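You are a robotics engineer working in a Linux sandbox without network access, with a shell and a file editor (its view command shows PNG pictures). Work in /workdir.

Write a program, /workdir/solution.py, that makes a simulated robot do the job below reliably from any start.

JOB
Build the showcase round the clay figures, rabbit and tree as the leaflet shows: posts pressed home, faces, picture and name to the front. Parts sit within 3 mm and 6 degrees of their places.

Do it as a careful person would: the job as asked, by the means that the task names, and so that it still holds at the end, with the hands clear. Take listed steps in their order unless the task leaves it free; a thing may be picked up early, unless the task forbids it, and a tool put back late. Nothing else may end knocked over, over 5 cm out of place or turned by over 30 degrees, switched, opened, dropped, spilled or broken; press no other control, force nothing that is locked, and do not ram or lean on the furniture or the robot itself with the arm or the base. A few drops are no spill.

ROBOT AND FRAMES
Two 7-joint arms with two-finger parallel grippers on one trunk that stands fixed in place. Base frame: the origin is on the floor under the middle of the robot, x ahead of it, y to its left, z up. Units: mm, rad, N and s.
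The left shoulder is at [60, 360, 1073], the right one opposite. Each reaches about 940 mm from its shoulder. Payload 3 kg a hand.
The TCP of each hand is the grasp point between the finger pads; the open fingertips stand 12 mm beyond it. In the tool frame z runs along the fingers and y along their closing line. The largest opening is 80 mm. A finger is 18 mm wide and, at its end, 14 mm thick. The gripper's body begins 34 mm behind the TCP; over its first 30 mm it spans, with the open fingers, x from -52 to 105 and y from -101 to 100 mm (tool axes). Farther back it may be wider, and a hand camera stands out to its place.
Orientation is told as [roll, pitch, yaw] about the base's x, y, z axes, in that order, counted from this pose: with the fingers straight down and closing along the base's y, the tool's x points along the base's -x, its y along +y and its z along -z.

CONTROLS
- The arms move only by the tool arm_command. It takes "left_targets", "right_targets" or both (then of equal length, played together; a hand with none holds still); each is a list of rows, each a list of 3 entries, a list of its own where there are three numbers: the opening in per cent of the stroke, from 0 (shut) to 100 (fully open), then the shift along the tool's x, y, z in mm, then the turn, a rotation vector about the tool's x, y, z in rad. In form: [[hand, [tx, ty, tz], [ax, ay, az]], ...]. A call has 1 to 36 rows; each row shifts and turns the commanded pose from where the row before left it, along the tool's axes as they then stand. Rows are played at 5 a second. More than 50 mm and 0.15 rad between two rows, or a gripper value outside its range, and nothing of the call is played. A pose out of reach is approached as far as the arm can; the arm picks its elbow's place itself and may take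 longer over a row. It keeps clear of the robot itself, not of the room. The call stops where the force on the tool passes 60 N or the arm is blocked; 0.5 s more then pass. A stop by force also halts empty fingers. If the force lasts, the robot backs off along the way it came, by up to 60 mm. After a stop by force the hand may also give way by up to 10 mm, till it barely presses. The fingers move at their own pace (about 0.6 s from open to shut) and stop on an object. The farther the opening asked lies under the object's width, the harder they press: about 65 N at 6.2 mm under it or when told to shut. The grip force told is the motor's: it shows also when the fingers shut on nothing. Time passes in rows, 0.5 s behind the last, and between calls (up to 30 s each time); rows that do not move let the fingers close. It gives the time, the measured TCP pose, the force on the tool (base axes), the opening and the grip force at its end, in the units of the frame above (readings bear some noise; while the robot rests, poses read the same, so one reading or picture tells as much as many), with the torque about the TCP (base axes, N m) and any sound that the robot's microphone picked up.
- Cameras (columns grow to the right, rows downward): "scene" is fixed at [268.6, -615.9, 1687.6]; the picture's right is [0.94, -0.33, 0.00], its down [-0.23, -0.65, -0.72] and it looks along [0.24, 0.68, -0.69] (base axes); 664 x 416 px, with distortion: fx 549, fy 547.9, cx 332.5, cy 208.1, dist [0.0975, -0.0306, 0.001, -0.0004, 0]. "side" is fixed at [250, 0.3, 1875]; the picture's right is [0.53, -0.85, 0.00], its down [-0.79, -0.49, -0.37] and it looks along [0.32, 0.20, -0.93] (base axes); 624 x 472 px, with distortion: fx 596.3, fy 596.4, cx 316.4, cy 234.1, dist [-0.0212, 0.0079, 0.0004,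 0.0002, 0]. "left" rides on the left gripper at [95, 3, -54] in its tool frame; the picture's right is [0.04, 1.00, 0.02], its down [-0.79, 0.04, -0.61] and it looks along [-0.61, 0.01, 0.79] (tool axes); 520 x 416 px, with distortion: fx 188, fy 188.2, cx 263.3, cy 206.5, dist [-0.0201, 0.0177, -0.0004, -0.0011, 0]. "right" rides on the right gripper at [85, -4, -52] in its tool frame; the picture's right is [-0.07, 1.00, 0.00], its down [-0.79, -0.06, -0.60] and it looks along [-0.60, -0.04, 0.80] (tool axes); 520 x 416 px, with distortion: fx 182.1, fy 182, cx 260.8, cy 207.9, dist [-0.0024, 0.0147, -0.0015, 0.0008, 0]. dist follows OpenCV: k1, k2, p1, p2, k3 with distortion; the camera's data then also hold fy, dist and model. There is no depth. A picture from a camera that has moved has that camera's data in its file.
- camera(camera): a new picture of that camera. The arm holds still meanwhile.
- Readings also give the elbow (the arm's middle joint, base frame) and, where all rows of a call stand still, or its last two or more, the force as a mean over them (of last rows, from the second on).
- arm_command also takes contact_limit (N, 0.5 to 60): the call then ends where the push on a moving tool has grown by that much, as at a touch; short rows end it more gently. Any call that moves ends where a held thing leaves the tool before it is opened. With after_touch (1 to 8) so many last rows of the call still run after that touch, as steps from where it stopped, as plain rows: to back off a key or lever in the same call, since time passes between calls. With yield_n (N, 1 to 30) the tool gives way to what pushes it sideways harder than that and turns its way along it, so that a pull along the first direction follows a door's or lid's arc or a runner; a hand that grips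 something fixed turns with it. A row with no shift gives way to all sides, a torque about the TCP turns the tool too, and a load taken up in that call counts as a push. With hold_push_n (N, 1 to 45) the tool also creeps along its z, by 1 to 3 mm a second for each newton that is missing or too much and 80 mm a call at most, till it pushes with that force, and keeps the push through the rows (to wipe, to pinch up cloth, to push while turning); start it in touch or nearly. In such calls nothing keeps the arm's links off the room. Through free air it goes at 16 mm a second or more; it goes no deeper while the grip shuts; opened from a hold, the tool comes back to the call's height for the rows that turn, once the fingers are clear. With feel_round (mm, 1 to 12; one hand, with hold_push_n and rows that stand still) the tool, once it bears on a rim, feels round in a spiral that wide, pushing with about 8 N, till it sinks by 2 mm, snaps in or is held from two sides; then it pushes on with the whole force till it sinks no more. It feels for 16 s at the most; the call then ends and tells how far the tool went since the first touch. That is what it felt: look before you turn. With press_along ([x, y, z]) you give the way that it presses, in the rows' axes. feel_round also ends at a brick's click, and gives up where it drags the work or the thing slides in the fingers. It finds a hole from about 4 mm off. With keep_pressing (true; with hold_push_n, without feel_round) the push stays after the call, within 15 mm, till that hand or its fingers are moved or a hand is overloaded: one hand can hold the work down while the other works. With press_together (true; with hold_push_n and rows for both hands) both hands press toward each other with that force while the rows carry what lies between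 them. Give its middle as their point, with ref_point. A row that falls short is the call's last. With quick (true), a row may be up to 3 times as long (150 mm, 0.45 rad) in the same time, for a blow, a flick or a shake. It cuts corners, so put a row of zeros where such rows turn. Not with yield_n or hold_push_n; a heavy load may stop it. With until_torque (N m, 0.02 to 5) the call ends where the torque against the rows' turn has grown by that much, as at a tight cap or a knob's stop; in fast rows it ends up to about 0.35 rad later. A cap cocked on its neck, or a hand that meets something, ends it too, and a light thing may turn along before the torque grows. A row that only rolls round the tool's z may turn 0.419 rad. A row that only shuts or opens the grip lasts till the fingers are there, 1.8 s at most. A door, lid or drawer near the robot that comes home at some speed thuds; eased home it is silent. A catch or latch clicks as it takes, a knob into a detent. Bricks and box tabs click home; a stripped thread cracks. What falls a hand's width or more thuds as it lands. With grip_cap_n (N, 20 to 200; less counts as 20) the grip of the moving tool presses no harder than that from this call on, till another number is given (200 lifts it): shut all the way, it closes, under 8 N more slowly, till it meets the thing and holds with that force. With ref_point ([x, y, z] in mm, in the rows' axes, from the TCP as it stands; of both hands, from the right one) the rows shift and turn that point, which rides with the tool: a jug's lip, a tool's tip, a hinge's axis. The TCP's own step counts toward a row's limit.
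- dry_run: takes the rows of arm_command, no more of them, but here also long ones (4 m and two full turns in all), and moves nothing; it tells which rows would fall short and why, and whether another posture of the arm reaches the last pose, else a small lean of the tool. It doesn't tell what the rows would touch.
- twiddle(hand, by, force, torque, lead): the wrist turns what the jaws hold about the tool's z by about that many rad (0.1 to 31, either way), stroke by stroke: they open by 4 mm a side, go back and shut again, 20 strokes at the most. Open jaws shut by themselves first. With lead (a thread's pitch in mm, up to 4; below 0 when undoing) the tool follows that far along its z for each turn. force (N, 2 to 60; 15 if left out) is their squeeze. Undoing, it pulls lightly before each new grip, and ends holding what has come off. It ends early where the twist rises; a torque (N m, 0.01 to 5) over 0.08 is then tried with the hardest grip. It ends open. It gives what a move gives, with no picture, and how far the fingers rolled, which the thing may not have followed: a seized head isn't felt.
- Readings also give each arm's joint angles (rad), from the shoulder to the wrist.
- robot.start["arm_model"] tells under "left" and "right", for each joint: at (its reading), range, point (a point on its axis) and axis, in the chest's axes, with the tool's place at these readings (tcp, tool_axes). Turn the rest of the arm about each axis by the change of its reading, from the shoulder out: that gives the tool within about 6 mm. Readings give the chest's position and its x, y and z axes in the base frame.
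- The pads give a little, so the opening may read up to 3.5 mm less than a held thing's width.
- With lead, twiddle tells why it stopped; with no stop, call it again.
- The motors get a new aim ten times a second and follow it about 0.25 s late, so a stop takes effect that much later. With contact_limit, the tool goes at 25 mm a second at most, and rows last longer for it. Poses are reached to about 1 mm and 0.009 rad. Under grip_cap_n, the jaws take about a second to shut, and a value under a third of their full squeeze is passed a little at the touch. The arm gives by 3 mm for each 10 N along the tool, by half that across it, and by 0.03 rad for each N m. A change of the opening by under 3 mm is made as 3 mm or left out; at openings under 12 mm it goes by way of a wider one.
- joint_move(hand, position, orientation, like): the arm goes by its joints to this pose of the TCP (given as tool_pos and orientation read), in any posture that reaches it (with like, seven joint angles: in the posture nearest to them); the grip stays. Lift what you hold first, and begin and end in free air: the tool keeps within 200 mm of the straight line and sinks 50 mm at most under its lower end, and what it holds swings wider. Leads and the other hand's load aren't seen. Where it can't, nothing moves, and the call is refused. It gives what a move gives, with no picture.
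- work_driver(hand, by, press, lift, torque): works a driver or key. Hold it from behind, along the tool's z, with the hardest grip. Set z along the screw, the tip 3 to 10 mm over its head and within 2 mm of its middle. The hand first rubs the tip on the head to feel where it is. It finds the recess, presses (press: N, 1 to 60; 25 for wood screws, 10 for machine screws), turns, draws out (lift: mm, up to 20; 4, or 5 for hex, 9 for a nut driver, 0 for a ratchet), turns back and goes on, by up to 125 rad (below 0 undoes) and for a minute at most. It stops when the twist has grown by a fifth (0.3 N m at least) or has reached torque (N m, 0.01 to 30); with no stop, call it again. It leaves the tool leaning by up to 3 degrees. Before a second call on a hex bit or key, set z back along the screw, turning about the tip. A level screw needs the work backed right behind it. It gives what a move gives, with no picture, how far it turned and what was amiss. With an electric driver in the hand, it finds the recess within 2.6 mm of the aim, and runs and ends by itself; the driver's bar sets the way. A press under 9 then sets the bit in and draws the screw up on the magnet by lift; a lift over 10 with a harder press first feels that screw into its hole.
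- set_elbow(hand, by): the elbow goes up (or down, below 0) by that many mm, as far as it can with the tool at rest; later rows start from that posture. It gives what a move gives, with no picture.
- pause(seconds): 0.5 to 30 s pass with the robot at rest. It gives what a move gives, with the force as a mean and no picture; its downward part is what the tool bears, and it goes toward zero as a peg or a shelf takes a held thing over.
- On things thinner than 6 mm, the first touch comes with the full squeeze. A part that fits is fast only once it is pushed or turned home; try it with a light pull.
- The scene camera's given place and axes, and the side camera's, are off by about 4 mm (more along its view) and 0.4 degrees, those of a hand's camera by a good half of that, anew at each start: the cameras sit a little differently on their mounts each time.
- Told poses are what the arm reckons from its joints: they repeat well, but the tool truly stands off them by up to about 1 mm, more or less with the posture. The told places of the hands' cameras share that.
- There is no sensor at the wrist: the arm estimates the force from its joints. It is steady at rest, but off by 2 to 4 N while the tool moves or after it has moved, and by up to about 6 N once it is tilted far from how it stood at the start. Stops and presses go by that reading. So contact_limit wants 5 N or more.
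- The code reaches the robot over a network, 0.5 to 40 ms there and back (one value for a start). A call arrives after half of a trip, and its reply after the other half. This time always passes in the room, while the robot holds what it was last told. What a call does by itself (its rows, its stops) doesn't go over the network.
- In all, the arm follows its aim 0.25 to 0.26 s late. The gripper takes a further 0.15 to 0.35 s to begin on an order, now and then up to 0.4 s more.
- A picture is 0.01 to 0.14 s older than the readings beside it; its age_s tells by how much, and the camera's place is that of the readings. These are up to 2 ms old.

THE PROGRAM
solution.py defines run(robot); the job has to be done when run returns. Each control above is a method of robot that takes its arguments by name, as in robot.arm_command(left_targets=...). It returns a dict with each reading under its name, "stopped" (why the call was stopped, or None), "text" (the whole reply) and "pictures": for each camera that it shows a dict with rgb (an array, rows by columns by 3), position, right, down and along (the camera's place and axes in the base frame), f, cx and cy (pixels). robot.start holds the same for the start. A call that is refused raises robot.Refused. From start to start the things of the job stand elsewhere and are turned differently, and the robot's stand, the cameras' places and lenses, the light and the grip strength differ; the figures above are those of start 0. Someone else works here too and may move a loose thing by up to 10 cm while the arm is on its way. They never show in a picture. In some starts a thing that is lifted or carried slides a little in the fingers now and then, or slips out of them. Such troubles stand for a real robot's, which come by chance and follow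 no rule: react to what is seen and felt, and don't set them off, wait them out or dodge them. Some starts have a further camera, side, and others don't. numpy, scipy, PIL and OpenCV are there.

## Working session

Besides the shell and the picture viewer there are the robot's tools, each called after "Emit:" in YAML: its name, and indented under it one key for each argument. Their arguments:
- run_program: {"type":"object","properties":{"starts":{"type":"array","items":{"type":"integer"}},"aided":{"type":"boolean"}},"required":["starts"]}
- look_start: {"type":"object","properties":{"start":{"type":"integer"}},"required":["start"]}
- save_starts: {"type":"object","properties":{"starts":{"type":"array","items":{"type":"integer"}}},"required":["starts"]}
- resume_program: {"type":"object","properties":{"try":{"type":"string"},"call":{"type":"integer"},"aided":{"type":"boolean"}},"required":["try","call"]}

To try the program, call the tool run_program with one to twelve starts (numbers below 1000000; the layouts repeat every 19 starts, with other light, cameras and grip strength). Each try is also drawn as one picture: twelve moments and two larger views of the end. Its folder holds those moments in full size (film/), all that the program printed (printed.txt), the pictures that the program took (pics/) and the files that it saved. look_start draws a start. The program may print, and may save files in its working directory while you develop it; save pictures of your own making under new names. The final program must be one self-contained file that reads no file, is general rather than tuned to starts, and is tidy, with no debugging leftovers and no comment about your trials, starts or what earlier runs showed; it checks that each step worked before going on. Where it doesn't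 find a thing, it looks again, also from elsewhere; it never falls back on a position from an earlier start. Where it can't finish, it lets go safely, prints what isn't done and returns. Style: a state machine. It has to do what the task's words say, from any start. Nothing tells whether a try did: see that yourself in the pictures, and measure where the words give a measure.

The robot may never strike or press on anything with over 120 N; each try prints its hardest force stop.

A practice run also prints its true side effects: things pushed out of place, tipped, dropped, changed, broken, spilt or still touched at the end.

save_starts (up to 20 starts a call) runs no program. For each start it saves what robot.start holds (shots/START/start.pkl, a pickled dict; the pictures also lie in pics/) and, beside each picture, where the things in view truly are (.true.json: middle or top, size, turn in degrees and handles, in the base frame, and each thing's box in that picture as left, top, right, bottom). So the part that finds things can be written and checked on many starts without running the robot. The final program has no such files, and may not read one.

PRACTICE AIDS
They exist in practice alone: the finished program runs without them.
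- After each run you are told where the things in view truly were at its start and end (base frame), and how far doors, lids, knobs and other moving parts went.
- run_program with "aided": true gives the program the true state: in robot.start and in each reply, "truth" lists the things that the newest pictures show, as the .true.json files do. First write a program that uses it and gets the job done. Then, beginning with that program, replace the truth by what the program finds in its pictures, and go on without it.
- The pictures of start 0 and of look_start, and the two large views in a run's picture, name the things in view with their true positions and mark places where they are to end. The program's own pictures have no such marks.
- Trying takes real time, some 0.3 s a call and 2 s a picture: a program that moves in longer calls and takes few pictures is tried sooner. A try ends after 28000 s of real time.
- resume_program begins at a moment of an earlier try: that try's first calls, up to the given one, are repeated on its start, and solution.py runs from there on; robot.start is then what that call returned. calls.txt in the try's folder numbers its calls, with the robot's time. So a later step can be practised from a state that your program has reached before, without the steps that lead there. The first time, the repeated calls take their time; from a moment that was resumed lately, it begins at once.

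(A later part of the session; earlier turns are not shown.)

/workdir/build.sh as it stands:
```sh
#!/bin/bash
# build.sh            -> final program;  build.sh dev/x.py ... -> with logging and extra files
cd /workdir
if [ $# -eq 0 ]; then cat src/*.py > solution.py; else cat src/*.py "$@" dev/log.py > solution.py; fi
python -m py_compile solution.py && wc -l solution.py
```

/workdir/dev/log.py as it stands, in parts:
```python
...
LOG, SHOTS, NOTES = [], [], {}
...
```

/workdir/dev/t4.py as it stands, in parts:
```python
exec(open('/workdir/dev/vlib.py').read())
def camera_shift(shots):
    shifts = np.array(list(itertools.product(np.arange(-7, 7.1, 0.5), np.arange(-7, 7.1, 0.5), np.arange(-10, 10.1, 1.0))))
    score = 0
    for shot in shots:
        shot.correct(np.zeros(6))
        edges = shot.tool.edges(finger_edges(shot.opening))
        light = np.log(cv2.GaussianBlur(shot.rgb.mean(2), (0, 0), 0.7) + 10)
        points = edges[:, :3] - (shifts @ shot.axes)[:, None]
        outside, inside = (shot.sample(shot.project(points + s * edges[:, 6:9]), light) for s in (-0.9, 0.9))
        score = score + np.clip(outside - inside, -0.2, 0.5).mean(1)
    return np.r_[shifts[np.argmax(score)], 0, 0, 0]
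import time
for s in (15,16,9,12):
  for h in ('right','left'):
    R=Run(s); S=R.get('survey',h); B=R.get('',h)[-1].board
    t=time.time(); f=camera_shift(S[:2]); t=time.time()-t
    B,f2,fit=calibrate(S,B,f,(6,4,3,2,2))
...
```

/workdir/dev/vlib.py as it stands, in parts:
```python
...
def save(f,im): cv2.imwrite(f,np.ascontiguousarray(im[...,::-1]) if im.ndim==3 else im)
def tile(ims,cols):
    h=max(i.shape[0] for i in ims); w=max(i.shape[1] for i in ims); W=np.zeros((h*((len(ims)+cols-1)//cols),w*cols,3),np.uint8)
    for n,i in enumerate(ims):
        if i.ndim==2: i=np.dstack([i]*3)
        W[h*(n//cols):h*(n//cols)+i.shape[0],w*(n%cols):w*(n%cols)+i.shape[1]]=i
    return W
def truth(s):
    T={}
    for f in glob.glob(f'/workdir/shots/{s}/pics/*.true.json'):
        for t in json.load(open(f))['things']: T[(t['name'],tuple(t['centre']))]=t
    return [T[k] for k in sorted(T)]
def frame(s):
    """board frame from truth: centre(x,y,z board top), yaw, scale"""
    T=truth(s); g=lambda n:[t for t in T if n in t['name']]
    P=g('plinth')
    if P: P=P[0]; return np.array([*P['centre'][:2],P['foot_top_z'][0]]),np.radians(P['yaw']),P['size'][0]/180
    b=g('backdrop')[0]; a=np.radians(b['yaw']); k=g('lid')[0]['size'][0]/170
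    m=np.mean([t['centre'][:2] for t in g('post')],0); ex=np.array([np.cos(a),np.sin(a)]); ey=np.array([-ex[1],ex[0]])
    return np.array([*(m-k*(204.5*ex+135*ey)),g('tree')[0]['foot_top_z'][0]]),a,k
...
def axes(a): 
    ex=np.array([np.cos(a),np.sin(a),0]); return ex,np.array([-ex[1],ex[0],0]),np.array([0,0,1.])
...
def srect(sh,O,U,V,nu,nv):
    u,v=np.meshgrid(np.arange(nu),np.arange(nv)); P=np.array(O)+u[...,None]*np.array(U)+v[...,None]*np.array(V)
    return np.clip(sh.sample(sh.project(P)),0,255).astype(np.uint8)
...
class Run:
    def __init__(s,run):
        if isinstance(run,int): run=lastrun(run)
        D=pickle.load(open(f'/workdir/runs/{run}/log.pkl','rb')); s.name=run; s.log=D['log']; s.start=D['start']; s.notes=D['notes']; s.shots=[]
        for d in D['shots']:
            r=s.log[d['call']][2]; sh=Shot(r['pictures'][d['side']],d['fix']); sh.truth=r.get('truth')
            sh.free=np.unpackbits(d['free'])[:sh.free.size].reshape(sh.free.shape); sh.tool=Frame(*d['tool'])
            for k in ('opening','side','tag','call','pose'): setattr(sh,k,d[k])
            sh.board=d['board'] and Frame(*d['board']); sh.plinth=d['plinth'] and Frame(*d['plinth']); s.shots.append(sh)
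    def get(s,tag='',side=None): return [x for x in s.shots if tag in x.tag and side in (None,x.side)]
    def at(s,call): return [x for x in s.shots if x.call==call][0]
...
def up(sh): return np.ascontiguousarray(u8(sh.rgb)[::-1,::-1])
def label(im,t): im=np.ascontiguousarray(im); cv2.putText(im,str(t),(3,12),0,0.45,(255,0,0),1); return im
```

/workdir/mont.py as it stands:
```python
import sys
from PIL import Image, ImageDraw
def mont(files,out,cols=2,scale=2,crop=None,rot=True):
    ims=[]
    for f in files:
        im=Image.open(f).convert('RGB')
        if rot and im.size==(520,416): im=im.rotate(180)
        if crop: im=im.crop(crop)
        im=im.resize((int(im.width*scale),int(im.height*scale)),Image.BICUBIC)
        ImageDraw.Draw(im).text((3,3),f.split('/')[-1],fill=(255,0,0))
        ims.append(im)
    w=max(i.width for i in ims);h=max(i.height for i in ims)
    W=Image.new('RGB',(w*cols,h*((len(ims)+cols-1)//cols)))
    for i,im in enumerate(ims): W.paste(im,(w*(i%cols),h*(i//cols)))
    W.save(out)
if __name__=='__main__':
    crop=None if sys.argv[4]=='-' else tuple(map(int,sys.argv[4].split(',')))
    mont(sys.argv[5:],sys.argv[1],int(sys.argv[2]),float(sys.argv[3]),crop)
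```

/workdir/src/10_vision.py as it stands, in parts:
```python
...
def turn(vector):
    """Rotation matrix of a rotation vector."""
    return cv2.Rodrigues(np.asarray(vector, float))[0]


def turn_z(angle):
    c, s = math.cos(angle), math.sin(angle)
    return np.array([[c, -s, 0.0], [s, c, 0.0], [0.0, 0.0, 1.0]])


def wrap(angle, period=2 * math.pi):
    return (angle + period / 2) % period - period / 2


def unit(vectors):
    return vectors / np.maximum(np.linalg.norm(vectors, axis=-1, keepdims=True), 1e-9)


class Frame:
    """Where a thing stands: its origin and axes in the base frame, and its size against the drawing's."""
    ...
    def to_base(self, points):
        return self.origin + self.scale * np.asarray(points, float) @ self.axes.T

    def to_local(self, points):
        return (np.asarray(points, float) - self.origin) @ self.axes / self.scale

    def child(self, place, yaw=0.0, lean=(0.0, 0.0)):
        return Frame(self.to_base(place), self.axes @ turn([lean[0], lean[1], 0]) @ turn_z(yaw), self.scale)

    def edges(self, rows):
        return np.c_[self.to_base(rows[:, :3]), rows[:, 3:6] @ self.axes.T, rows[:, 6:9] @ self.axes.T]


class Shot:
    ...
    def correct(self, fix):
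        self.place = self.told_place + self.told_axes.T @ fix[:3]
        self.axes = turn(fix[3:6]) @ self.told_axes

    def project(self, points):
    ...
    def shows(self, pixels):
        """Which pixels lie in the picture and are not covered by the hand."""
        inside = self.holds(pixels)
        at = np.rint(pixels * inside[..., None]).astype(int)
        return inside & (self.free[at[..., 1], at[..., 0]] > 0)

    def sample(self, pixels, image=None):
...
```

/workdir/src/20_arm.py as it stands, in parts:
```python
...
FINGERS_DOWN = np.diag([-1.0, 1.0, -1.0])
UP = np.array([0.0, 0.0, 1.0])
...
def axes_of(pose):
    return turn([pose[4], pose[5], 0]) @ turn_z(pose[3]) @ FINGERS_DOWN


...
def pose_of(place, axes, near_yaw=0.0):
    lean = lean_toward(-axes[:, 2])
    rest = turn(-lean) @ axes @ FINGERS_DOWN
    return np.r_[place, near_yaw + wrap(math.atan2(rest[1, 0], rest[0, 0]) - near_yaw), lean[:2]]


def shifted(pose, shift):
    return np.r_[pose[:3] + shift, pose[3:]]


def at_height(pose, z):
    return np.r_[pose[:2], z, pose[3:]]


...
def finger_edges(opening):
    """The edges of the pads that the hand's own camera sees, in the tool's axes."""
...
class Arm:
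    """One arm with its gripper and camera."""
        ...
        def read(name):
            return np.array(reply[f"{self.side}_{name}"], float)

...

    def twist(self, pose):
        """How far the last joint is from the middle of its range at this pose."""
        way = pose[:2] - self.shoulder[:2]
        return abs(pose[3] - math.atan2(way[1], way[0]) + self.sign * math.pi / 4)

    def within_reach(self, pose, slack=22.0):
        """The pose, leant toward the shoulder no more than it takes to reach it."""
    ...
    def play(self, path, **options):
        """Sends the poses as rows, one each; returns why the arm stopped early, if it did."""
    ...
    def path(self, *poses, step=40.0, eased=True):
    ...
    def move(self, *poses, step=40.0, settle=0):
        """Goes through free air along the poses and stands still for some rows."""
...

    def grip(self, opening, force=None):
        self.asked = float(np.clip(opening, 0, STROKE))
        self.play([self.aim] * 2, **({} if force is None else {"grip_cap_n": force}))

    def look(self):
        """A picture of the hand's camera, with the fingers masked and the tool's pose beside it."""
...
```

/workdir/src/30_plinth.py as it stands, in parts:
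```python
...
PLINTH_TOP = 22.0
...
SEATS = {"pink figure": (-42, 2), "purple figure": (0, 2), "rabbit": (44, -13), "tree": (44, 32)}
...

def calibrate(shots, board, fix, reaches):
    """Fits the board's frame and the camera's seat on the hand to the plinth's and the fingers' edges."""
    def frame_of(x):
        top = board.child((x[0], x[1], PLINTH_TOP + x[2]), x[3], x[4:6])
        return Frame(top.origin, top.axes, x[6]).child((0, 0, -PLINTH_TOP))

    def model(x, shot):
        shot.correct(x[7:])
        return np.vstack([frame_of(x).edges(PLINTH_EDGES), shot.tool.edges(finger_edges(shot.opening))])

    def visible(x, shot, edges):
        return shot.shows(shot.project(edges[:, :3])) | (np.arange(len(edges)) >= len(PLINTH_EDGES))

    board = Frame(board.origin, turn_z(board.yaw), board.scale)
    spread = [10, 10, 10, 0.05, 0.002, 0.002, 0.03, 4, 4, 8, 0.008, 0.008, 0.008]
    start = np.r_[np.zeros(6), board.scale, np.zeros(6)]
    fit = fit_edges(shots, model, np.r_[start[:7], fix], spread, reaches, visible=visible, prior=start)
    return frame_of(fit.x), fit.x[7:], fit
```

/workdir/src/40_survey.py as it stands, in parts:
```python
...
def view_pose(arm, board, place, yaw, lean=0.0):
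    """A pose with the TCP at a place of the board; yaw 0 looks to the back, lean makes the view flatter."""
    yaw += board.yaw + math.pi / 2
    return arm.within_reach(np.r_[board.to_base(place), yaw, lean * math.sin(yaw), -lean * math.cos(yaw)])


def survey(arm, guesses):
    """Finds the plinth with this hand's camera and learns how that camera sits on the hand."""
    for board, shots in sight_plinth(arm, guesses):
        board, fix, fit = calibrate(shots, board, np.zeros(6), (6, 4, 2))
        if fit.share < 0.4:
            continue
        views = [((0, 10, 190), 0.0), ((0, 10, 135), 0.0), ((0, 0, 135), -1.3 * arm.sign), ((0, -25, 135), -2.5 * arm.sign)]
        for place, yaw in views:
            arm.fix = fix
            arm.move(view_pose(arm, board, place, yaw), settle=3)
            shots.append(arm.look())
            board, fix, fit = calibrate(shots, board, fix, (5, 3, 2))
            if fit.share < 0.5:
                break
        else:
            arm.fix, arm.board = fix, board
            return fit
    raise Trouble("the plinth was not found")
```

View /workdir/v/a.png

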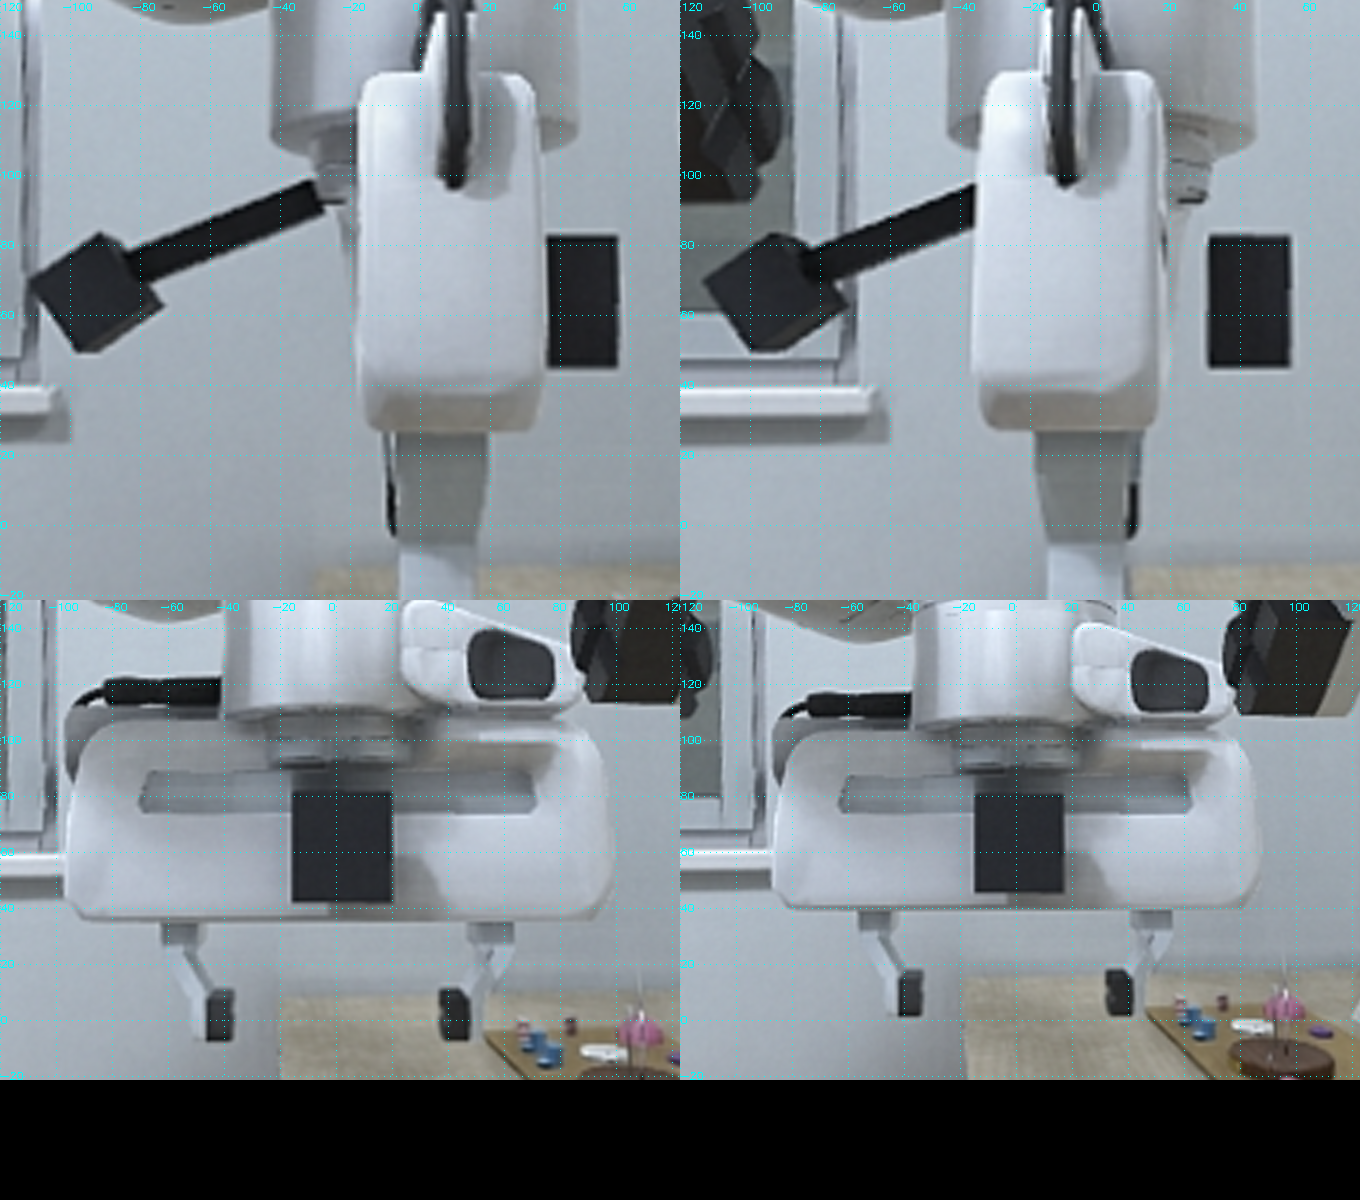

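```bash
cd /workdir && python - <<'EOF'
p='/workdir/src/30_plinth.py'; s=open(p).read()
new='''def camera_shift(shots):
    """A first fix for a hand's camera: the shift that best lays the drawn fingers on the seen ones."""
    across = np.arange(-7, 7.1, 0.5)
    shifts = np.array(list(itertools.product(across, across, np.arange(-10, 10.1, 1.0))))
    score = 0
    for shot in shots:
        shot.correct(np.zeros(6))
        edges = shot.tool.edges(finger_edges(shot.opening))
        light = np.log(cv2.GaussianBlur(shot.rgb.mean(2), (0, 0), 0.7) + 10)
        points = edges[:, :3] - (shifts @ shot.axes)[:, None]
        outside, inside = (shot.sample(shot.project(points + s * edges[:, 6:9]), light) for s in (-0.9, 0.9))
        score = score + np.clip(outside - inside, -0.2, 0.5).mean(1)
    return np.r_[shifts[np.argmax(score)], 0, 0, 0]


def calibrate('''
s=s.replace('def calibrate(',new); open(p,'w').write(s)
p='/workdir/src/40_survey.py'; s=open(p).read()
s=s.replace("calibrate(shots, board, np.zeros(6), (6, 4, 2))","calibrate(shots, board, camera_shift(shots), (6, 4, 2))"); open(p,'w').write(s)
EOF
cat > dev/t5.py <<'EOF'
exec(open('/workdir/dev/vlib.py').read())
R=Run(int(sys.argv[1]) if sys.argv[1].isdigit() else sys.argv[1]); S=R.get(sys.argv[2])
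if len(sys.argv)>3: S=eval('S['+sys.argv[3]+']') if ':' in sys.argv[3] else [R.at(int(c)) for c in sys.argv[3].split(',')]
print(len(S)); save('v/a.png',tile([label(up(x),f'{x.call} {x.tag[-50:]}') for x in S[:12]],min(3,len(S))))
EOF
cp dev/t5.py dev/show.py; python dev/show.py 16 left 0:9
```

```text
9
```

View /workdir/v/a.png

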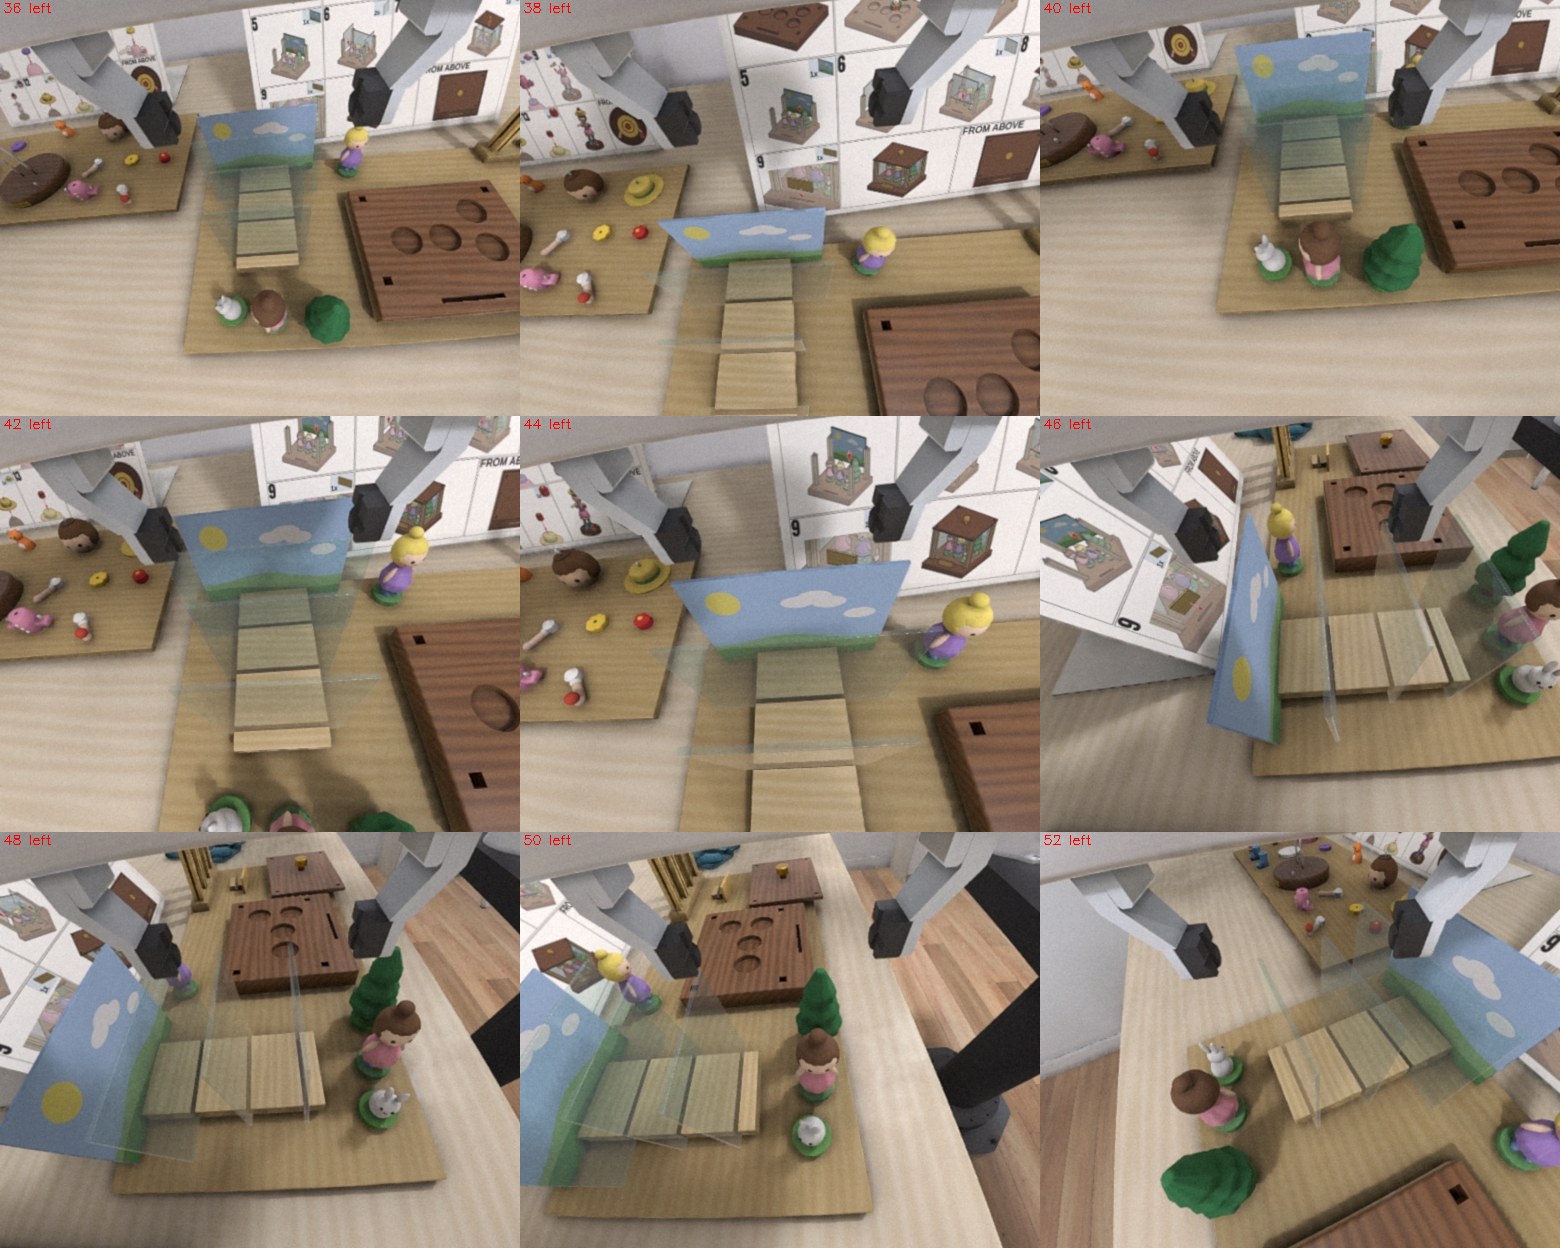

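```bash
cd /workdir && cat > dev/t6.py <<'EOF'
exec(open('/workdir/dev/vlib.py').read())
name=sys.argv[1]; out=[]
for s in (15,16,9,12):
    R=Run(f'005_start{s}'); t=[t for t in truth(s) if name+' clay' in t['name'] or 'clay '+name in t['name']][0]
    for sh in R.shots:
        last=R.get('',sh.side)[-1]; sh.correct(last.fix); B=last.board
        p=np.array([*t['centre'][:2],B.origin[2]]); c=p+[0,0,(25 if name=='rabbit' else 42)*B.scale]; d=c-sh.place; D=np.linalg.norm(d); d/=D
        if d@sh.axes[2]<.3 or not sh.shows(sh.project(np.array([p,2*c-p]))).all(): continue
        u=unit(np.cross(d,UP)); v=np.cross(d,u); z=(4.5 if name=='rabbit' else 3.2)/B.scale
        im=srect(sh,c-u*95/z-v*160/z,u/z,v/z,190,320)
        az=wrap(math.atan2(-d[1],-d[0])-np.radians(t['yaw'])+np.pi/2)
        out.append((D/sh.focal[0],label(im,'%d d%d el%d az%d'%(s,D,np.degrees(np.arcsin(-d[2])),np.degrees(az)))))
out.sort(key=lambda o:o[0]); save(f'v/{name}.png',tile([o[1] for o in out[:8]],8))
EOF
for n in pink purple rabbit tree; do python dev/t6.py $n; done; python mont.py v/a.png 1 1 - v/pink.png v/purple.png v/rabbit.png v/tree.png
```

```text
Traceback (most recent call last):
  File "/workdir/dev/t6.py", line 6, in <module>
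    last=R.get('',sh.side)[-1]; sh.correct(last.fix); B=last.board
                                           ^^^^^^^^
AttributeError: 'Shot' object has no attribute 'fix'
Traceback (most recent call last):
  File "/workdir/dev/t6.py", line 6, in <module>
    last=R.get('',sh.side)[-1]; sh.correct(last.fix); B=last.board
                                           ^^^^^^^^
AttributeError: 'Shot' object has no attribute 'fix'
Traceback (most recent call last):
  File "/workdir/dev/t6.py", line 6, in <module>
    last=R.get('',sh.side)[-1]; sh.correct(last.fix); B=last.board
                                           ^^^^^^^^
AttributeError: 'Shot' object has no attribute 'fix'
Traceback (most recent call last):
  File "/workdir/dev/t6.py", line 6, in <module>
    last=R.get('',sh.side)[-1]; sh.correct(last.fix); B=last.board
                                           ^^^^^^^^
AttributeError: 'Shot' object has no attribute 'fix'
Traceback (most recent call last):
  File "/workdir/mont.py", line 18, in <module>
    mont(sys.argv[5:],sys.argv[1],int(sys.argv[2]),float(sys.argv[3]),crop)
    ~~~~^^^^^^^^^^^^^^^^^^^^^^^^^^^^^^^^^^^^^^^^^^^^^^^^^^^^^^^^^^^^^^^^^^^
  File "/workdir/mont.py", line 6, in mont
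    im=Image.open(f).convert('RGB')
       ~~~~~~~~~~^^^
FileNotFoundError: [Errno 2] No such file or directory: 'v/pink.png'
```

View /workdir/v/a.png

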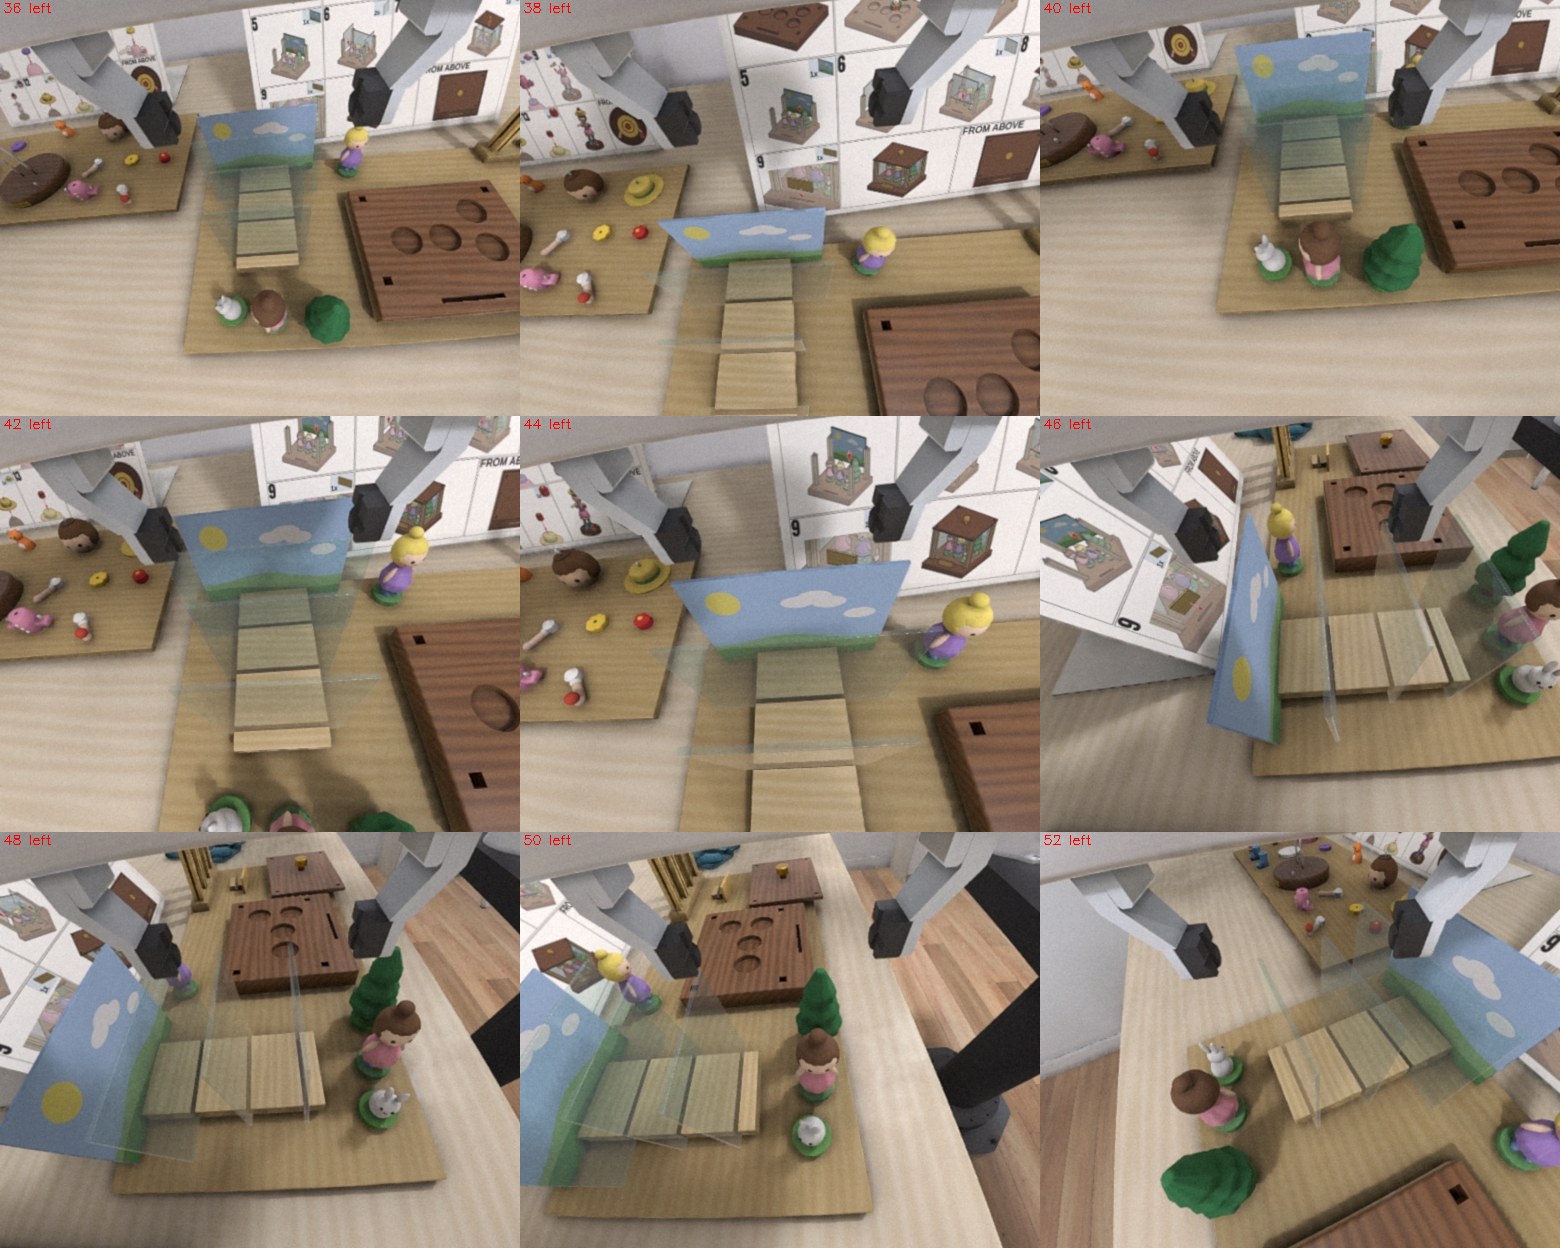

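```bash
cd /workdir && sed -i "s/for k in ('opening','side','tag','call','pose')/for k in ('opening','side','tag','call','pose','fix')/" dev/vlib.py && rm v/a.png && for n in pink purple rabbit tree; do python dev/t6.py $n; done; python mont.py v/a.png 1 1 - v/pink.png v/purple.png v/rabbit.png v/tree.png
```

```text
(no output)
```

View /workdir/v/a.png

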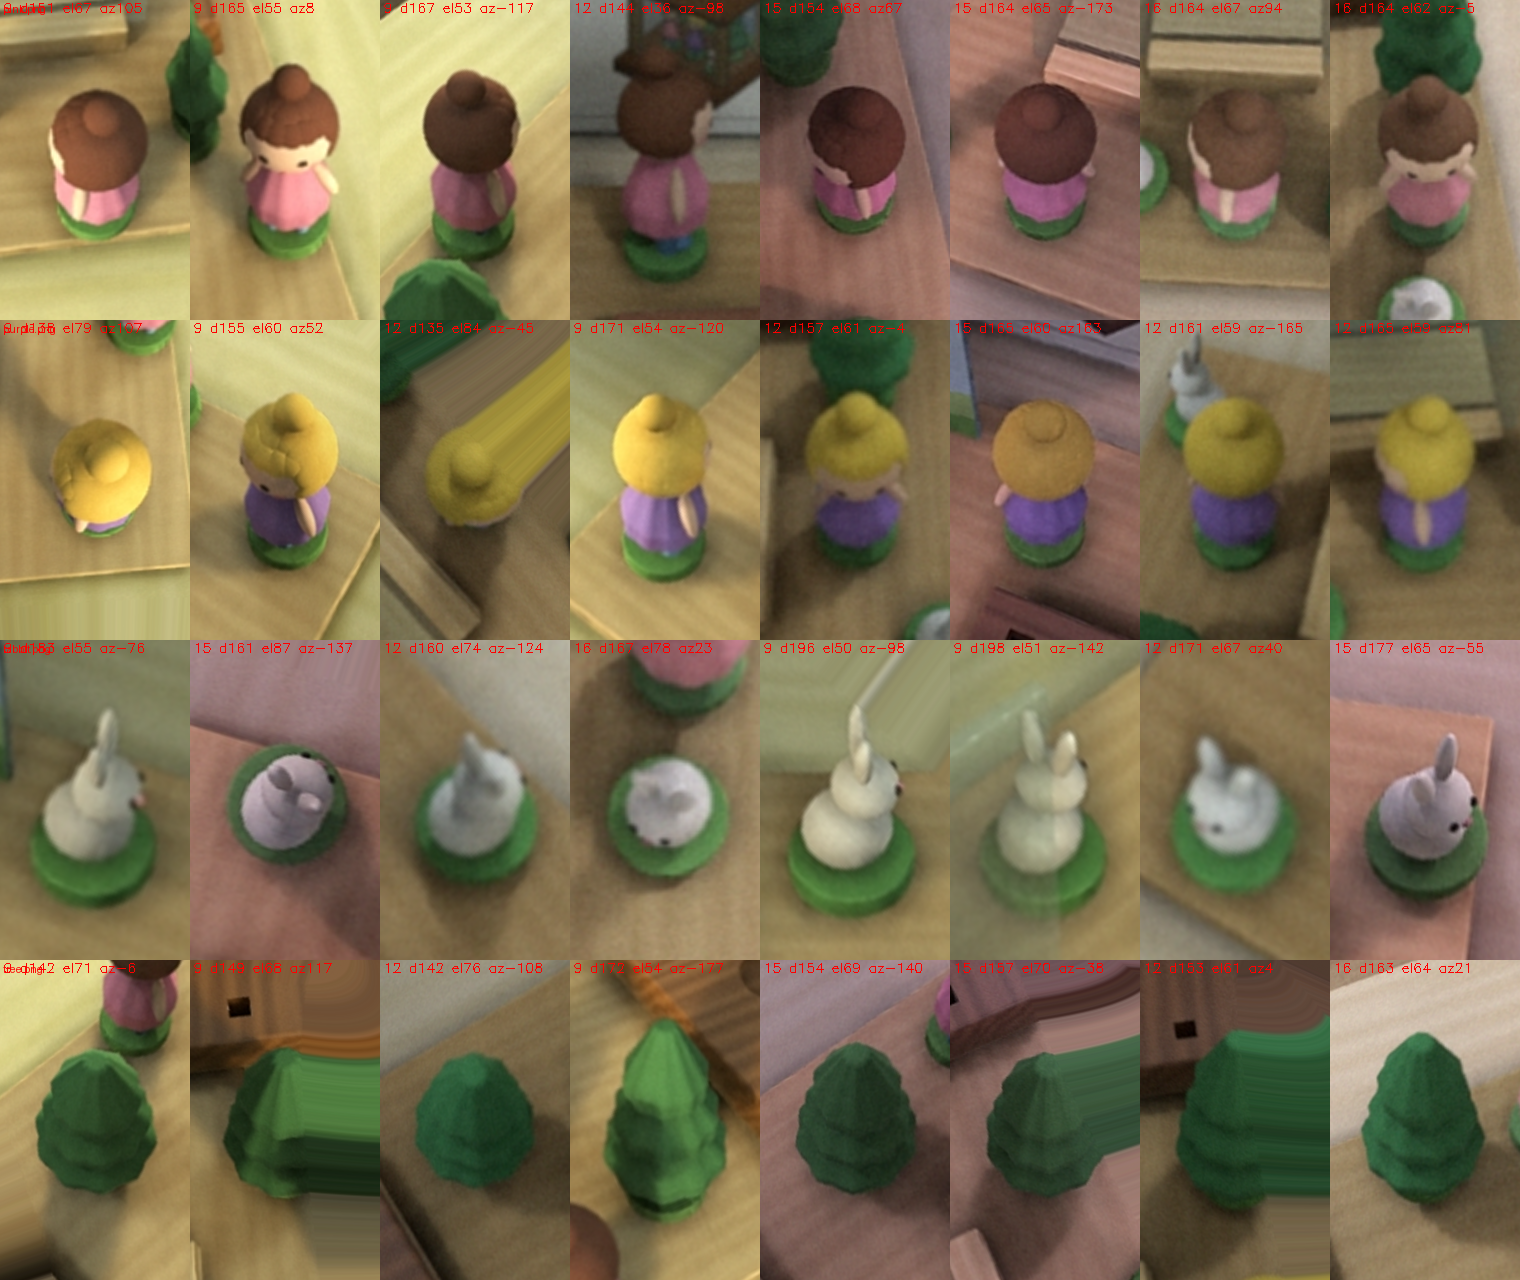

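```bash
cd /workdir && python - <<'EOF'
p='/workdir/src/10_vision.py'; s=open(p).read()
s=s.replace('''    def edges(self, rows):''','''    def carry(self, inner):
        """The frame that is given in this one's axes, in the base frame."""
        return Frame(self.to_base(inner.origin), self.axes @ inner.axes, self.scale * inner.scale)

    def inverse(self):
        return Frame(self.to_local(np.zeros(3)), self.axes.T, 1 / self.scale)

    def edges(self, rows):''')
open(p,'w').write(s)
p='/workdir/src/20_arm.py'; s=open(p).read()
s=s.replace('''def shifted(pose''','''def frame_of(pose):
    return Frame(pose[:3], axes_of(pose))


def shifted(pose''')
s=s.replace('''    def twist(self, pose):
        """How far the last joint is from the middle of its range at this pose."""
        way = pose[:2] - self.shoulder[:2]
        return abs(pose[3] - math.atan2(way[1], way[0]) + self.sign * math.pi / 4)
''','''    def easy_yaw(self, place):
        """The yaw at which the last joint is in the middle of its range."""
        way = place[:2] - self.shoulder[:2]
        return math.atan2(way[1], way[0]) - self.sign * math.pi / 4

    def pose_for(self, tool):
        return pose_of(tool.origin, tool.axes, self.easy_yaw(tool.origin))
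''')
s=s.replace('''    def grip(self, opening''','''    def feel(self, pose, limit=7.0, step=5.0):
        """Goes toward the pose till it touches something; tells whether it did."""
        return bool(self.play(self.path(pose, step=step, eased=False) + [pose], contact_limit=limit))

    def grip(self, opening''')
open(p,'w').write(s)
p='/workdir/src/30_plinth.py'; s=open(p).read()
s=s.replace('frame_of(x)','board_at(x)').replace('frame_of(fit.x)','board_at(fit.x)'); open(p,'w').write(s)
EOF
cat > src/50_plan.py <<'EOF'


# ---------------------------------------------------------------- room for the hand

# A thing's bulk is a set of upright prisms with rounded corners: half width, half depth, radius, height.

DOLL_BULK = [(0, 0, 16, 45), (0, 0, 14, 70), (0, 0, 6, 81)]
RABBIT_BULK = [(0, 0, 15, 6), (0, 0, 12, 36), (0, 0, 8, 50)]
TREE_BULK = [(0, 0, 20, 32), (0, 0, 17, 52), (0, 0, 12, 70), (0, 0, 5, 85)]
POST_BULK = [(8, 8, 0, 100), (0, 0, 3, 108)]
LID_BULK = [(85, 60, 0, 6), (0, 0, 11, 25)]
PLATE_BULK = [(30, 2, 0, 26)]

# What stays put, as x, y, yaw and a prism: table, board, plinth, the two racks and the ground beside the board.
FIXTURES = [(0, 300, 0, 900, 500, 0, -11), (5, 30, 0, 290, 125, 0, 0), (0, 0, 0, 90, 75, 0, PLINTH_TOP),
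            (-195, 67, 0, 35, 80, 0, 15), (205, 134, 0, 85, 12, 0, 14),
            (-620, 200, 0, 300, 400, 0, 60), (640, 200, 0, 300, 400, 0, 60)]
LEAFLET_FOOT, LEAFLET_NORMAL = np.array([0, 193, -12]), np.array([0, -0.892, 0.451])

Grasp = namedtuple("Grasp", "point yaw pitch opening cost")


def box_points(low, high, step):
    """Points on the faces of a box."""
    sides = [np.linspace(a, b, max(2, math.ceil((b - a) / step) + 1)) for a, b in zip(low, high)]
    points = np.array(list(itertools.product(*sides)))
    return points[np.any((points == low) | (points == high), 1)]


FINGER_POINTS = np.vstack([box_points((-9, 0, -8), (9, 14.5, 12), 5), box_points((-10, 6, -16), (10, 21, -14), 5),
                           box_points((-11, 11, -34), (11, 27, -23), 6)])
BODY_POINTS = np.vstack([box_points((-21, -101, -70), (21, 101, -35), 12), box_points((-32, -101, -110), (32, 101, -80), 30),
                         box_points((-53, -18, -83), (-30, 18, -45), 10), box_points((80, -20, -60), (104, 20, -46), 10),
                         box_points((68, -20, -86), (116, 20, -60), 12), box_points((-70, -70, -270), (70, 70, -112), 45)])


def held_by(grasp, scale):
    """The thing's frame in the tool's axes."""
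    axes = (turn_z(grasp.yaw + math.pi / 2) @ turn([0, -grasp.pitch, 0]) @ FINGERS_DOWN).T
    return Frame(-scale * axes @ grasp.point, axes, scale)


def prisms(frame, bulk):
    return [(*frame.origin[:2], frame.yaw, *shape[:3], frame.origin[2] + shape[3]) for shape in bulk]


def gap_to(points, solids):
    """The least distance from the points to the prisms."""
    x, y, yaw, width, depth, radius, top = np.array(solids, float).T[:, :, None]
    flat = (points[:, 0] - x + 1j * (points[:, 1] - y)) * np.exp(-1j * yaw)
    dx, dy = np.abs(flat.real) - width, np.abs(flat.imag) - depth
    aside = np.hypot(np.maximum(dx, 0), np.maximum(dy, 0)) + np.minimum(np.maximum(dx, dy), 0) - radius
    above = points[:, 2] - top
    return np.min(np.hypot(np.maximum(aside, 0), np.maximum(above, 0)) + np.minimum(np.maximum(aside, above), 0))


def clearance(arm, pose, opening, solids, own=()):
    """How near the hand comes to anything at this pose; the fingers may touch what it is to hold."""
    tool = arm.board.inverse().carry(frame_of(pose))
    fingers = tool.to_base(np.vstack([(FINGER_POINTS + (0, opening / 2, 0)) * (1, s, 1) for s in (-1, 1)]))
    body = tool.to_base(BODY_POINTS)
    leaflet = np.min((body - LEAFLET_FOOT) @ LEAFLET_NORMAL) - 5
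    return arm.board.scale * min(gap_to(fingers, solids), gap_to(body, [*solids, *own]) - 2, leaflet)


def strain(arm, pose, opening, solids, own, rise):
    """What speaks against this pose; infinite where the arm cannot take it and rise from it."""
    twist = abs(pose[3] - arm.easy_yaw(pose))
    slack = min(arm.slack(pose), arm.slack(shifted(pose, rise * UP)))
    if twist > 2.5 or slack < 10:
        return math.inf
    room = clearance(arm, pose, opening, solids, own)
    if room < 1:
        return math.inf
    return 0.1 * twist + max(twist - 1.8, 0) + max(35 - slack, 0) / 15 + max(9 - room, 0) ** 2 / 12


def choose_grasp(arms, grasps, source, targets, bulk, solids, rises=(60, 40)):
    """The arm, grasp and target that take the thing from its source with the least strain, or None."""
    def cost_at(arm, grasp, frame, rise):
        pose = arm.pose_for(arm.board.carry(frame).carry(held_by(grasp, arm.board.scale).inverse()))
        return strain(arm, pose, grasp.opening, solids, prisms(frame, bulk), rise)

    picks = [(0.5 * rank + grasp.cost + 3 * abs(grasp.pitch) + cost_at(arm, grasp, source, rises[0]), arm, grasp)
             for rank, arm in enumerate(arms) for grasp in grasps]
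    least, best = math.inf, None
    for cost, arm, grasp in sorted(picks, key=lambda pick: pick[0]):
        if cost >= least:
            break
        for extra, target in targets:
            if cost + extra < least:
                total = cost + extra + cost_at(arm, grasp, target, rises[1])
                if total < least:
                    least, best = total, (arm, grasp, target)
    return best
EOF
cat > dev/common.py <<'EOF'


LEVEL = Frame(np.zeros(3), np.eye(3))
def begin(robot):
    L, R = Arm(robot, 'left'), Arm(robot, 'right')
    for A in (L, R):
        A.move(at_height(A.aim, A.rest[2]), A.rest)
    guesses = [(620, 20), (620, 250), (620, -200)]
    for A in (R, L):
        fit = survey(A, guesses)
        B = A.board
        print(A.side, B.origin, '%.2f %.4f' % (np.degrees(B.yaw), B.scale), A.fix * [1, 1, 1, 1e3, 1e3, 1e3], '%.2f %.2f' % (fit.share, fit.rms))
        guesses.insert(0, B.origin[:2])
        if A is R: A.move(at_height(A.aim, A.rest[2]), A.rest)
    return L, R
TRUTH = {}
def learn(A):
    for name, kw, r in [(0, 0, A.robot.start)] + LOG:
        for t in r.get('truth') or []: TRUTH[t['name']] = t
def true_frame(A, key):
    learn(A); t = [t for n, t in TRUTH.items() if key in n][0]
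    return A.board.inverse().carry(Frame([*t['centre'][:2], t['foot_top_z'][0]], turn_z(np.radians(t['yaw'])), A.board.scale)), t
def say(A, tag):
    print('  #%d' % len(LOG), tag, 't=%.0f' % A.reply['time'], A.board.to_local(A.pose[:3]), 'err', A.pose[:3] - A.aim[:3], (A.pose[3:] - A.aim[3:]) * 1e3, 'F', A.force, 'g', A.opening, A.reply[A.side + '_grip_force'], (A.reply['stopped'] or '')[:60])
def hop(A, pose, z=200, settle=0):
    z = A.board.origin[2] + z
    A.move(A.within_reach(at_height(A.aim, max(z, A.aim[2]))), A.within_reach(at_height(pose, max(z, pose[2]))), pose, settle=settle)
EOF
cat > dev/e4.py <<'EOF'


def run(robot):
    L, R = begin(robot); A = L; B = A.board; k = B.scale
    hop(A, view_pose(A, B, (-150, 20, 200), 0), settle=2); A.look('over')
    names = {'rabbit': ('clay rabbit', RABBIT_BULK, 32, 17), 'tree': ('clay tree', TREE_BULK, 60, 26), 'pink figure': ('pink clay', DOLL_BULK, 60, 28), 'purple figure': ('purple clay', DOLL_BULK, 60, 28)}
    fixed = list(FIXTURES) + [(-195, y, 0, w, 1.5, 4, 101) for y, w in ((2, 45), (47, 45), (92, 70), (137, 70))] + [(x, 134, 0, 8, 8, 0, 122) for x in (136, 182, 228, 274)]
    # is the plinth loose?
    A.grip(0); p = view_pose(A, B, (0, -92, 24), 0); hop(A, at_height(p, p[2] + 30)); A.feel(p); say(A, 'beside')
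    A.feel(view_pose(A, B, (0, -78, 24), 0), 10, 1); say(A, 'pushed'); print(A.reply['text'])
    A.move(p); A.move(at_height(p, p[2] + 100))
    for name, (key, bulk, z, w) in names.items():
        F = {n: true_frame(A, v[0])[0] for n, v in names.items()}
        solids = fixed + [p for n in names if n != name for p in prisms(F[n], names[n][1])]
        grasps = [Grasp((0, 0, z), y, p, w * k + 12, 0) for y in np.radians(np.arange(0, 360, 15)) for p in np.arange(-0.75, 0.8, 0.15)]
        targets = [(0.1 * abs(y), LEVEL.child((*SEATS[name], 19), y)) for y in np.radians(np.arange(-180, 180, 15))]
        t0 = time.process_time()
        _, g, T = choose_grasp([A], grasps, F[name], targets, bulk, solids)
        print(name, F[name].origin, np.degrees(F[name].yaw), g, np.degrees(T.yaw), 'cpu', time.process_time() - t0)
        H = held_by(g, k)
        p = A.pose_for(B.carry(F[name]).carry(H.inverse())); q = A.pose_for(B.carry(T).carry(H.inverse()))
        A.asked = g.opening
        hop(A, shifted(p, 60 * UP), settle=2); A.look('hover ' + name)
        A.feel(p); say(A, 'down'); A.look('at ' + name)
        A.grip(0, 20); say(A, 'gripped'); A.look('gripped ' + name); print(true_frame(A, key)[1])
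        A.move(shifted(A.aim, 40 * UP), step=10); say(A, 'lifted')
        hop(A, shifted(q, 15 * UP), 210, settle=2); say(A, 'over'); A.look('held ' + name); print(true_frame(A, key)[1])
        A.feel(shifted(q, -6 * UP), 6, 1.5); say(A, 'set'); 
        if name == 'rabbit': print(A.reply['text'])
        A.look('set ' + name); print(true_frame(A, key)[1])
        A.grip(g.opening); say(A, 'open'); A.move(shifted(A.aim, 60 * UP), step=15, settle=2); say(A, 'up'); A.look('after ' + name)
        f, t = true_frame(A, key); print(f.origin, np.degrees(f.yaw), t['tilt'])
        A.asked = 80
        for y in (1.0, 0.0, -0.8, -1.57, -2.4, -3.1):
            top = {'rabbit': 70, 'tree': 95}.get(name, 122)
            pose = view_pose(A, B, (*SEATS[name], top), y, 0.0 if top < 100 else 0.3)
            if abs(pose[3] - A.easy_yaw(pose)) < 2.5: A.move(pose, settle=2); A.look('orbit ' + name)
        for lean, place in ((0.5, (0, 0, top)), (0.7, (0, 20, top + 10))):
            hop(A, view_pose(A, B, np.r_[SEATS[name], 0] + place, 0, lean), 150, settle=2); A.look('orbit ' + name)
    hop(A, A.rest)
EOF
./build.sh dev/common.py dev/e4.py
```

```text
725 solution.py
```

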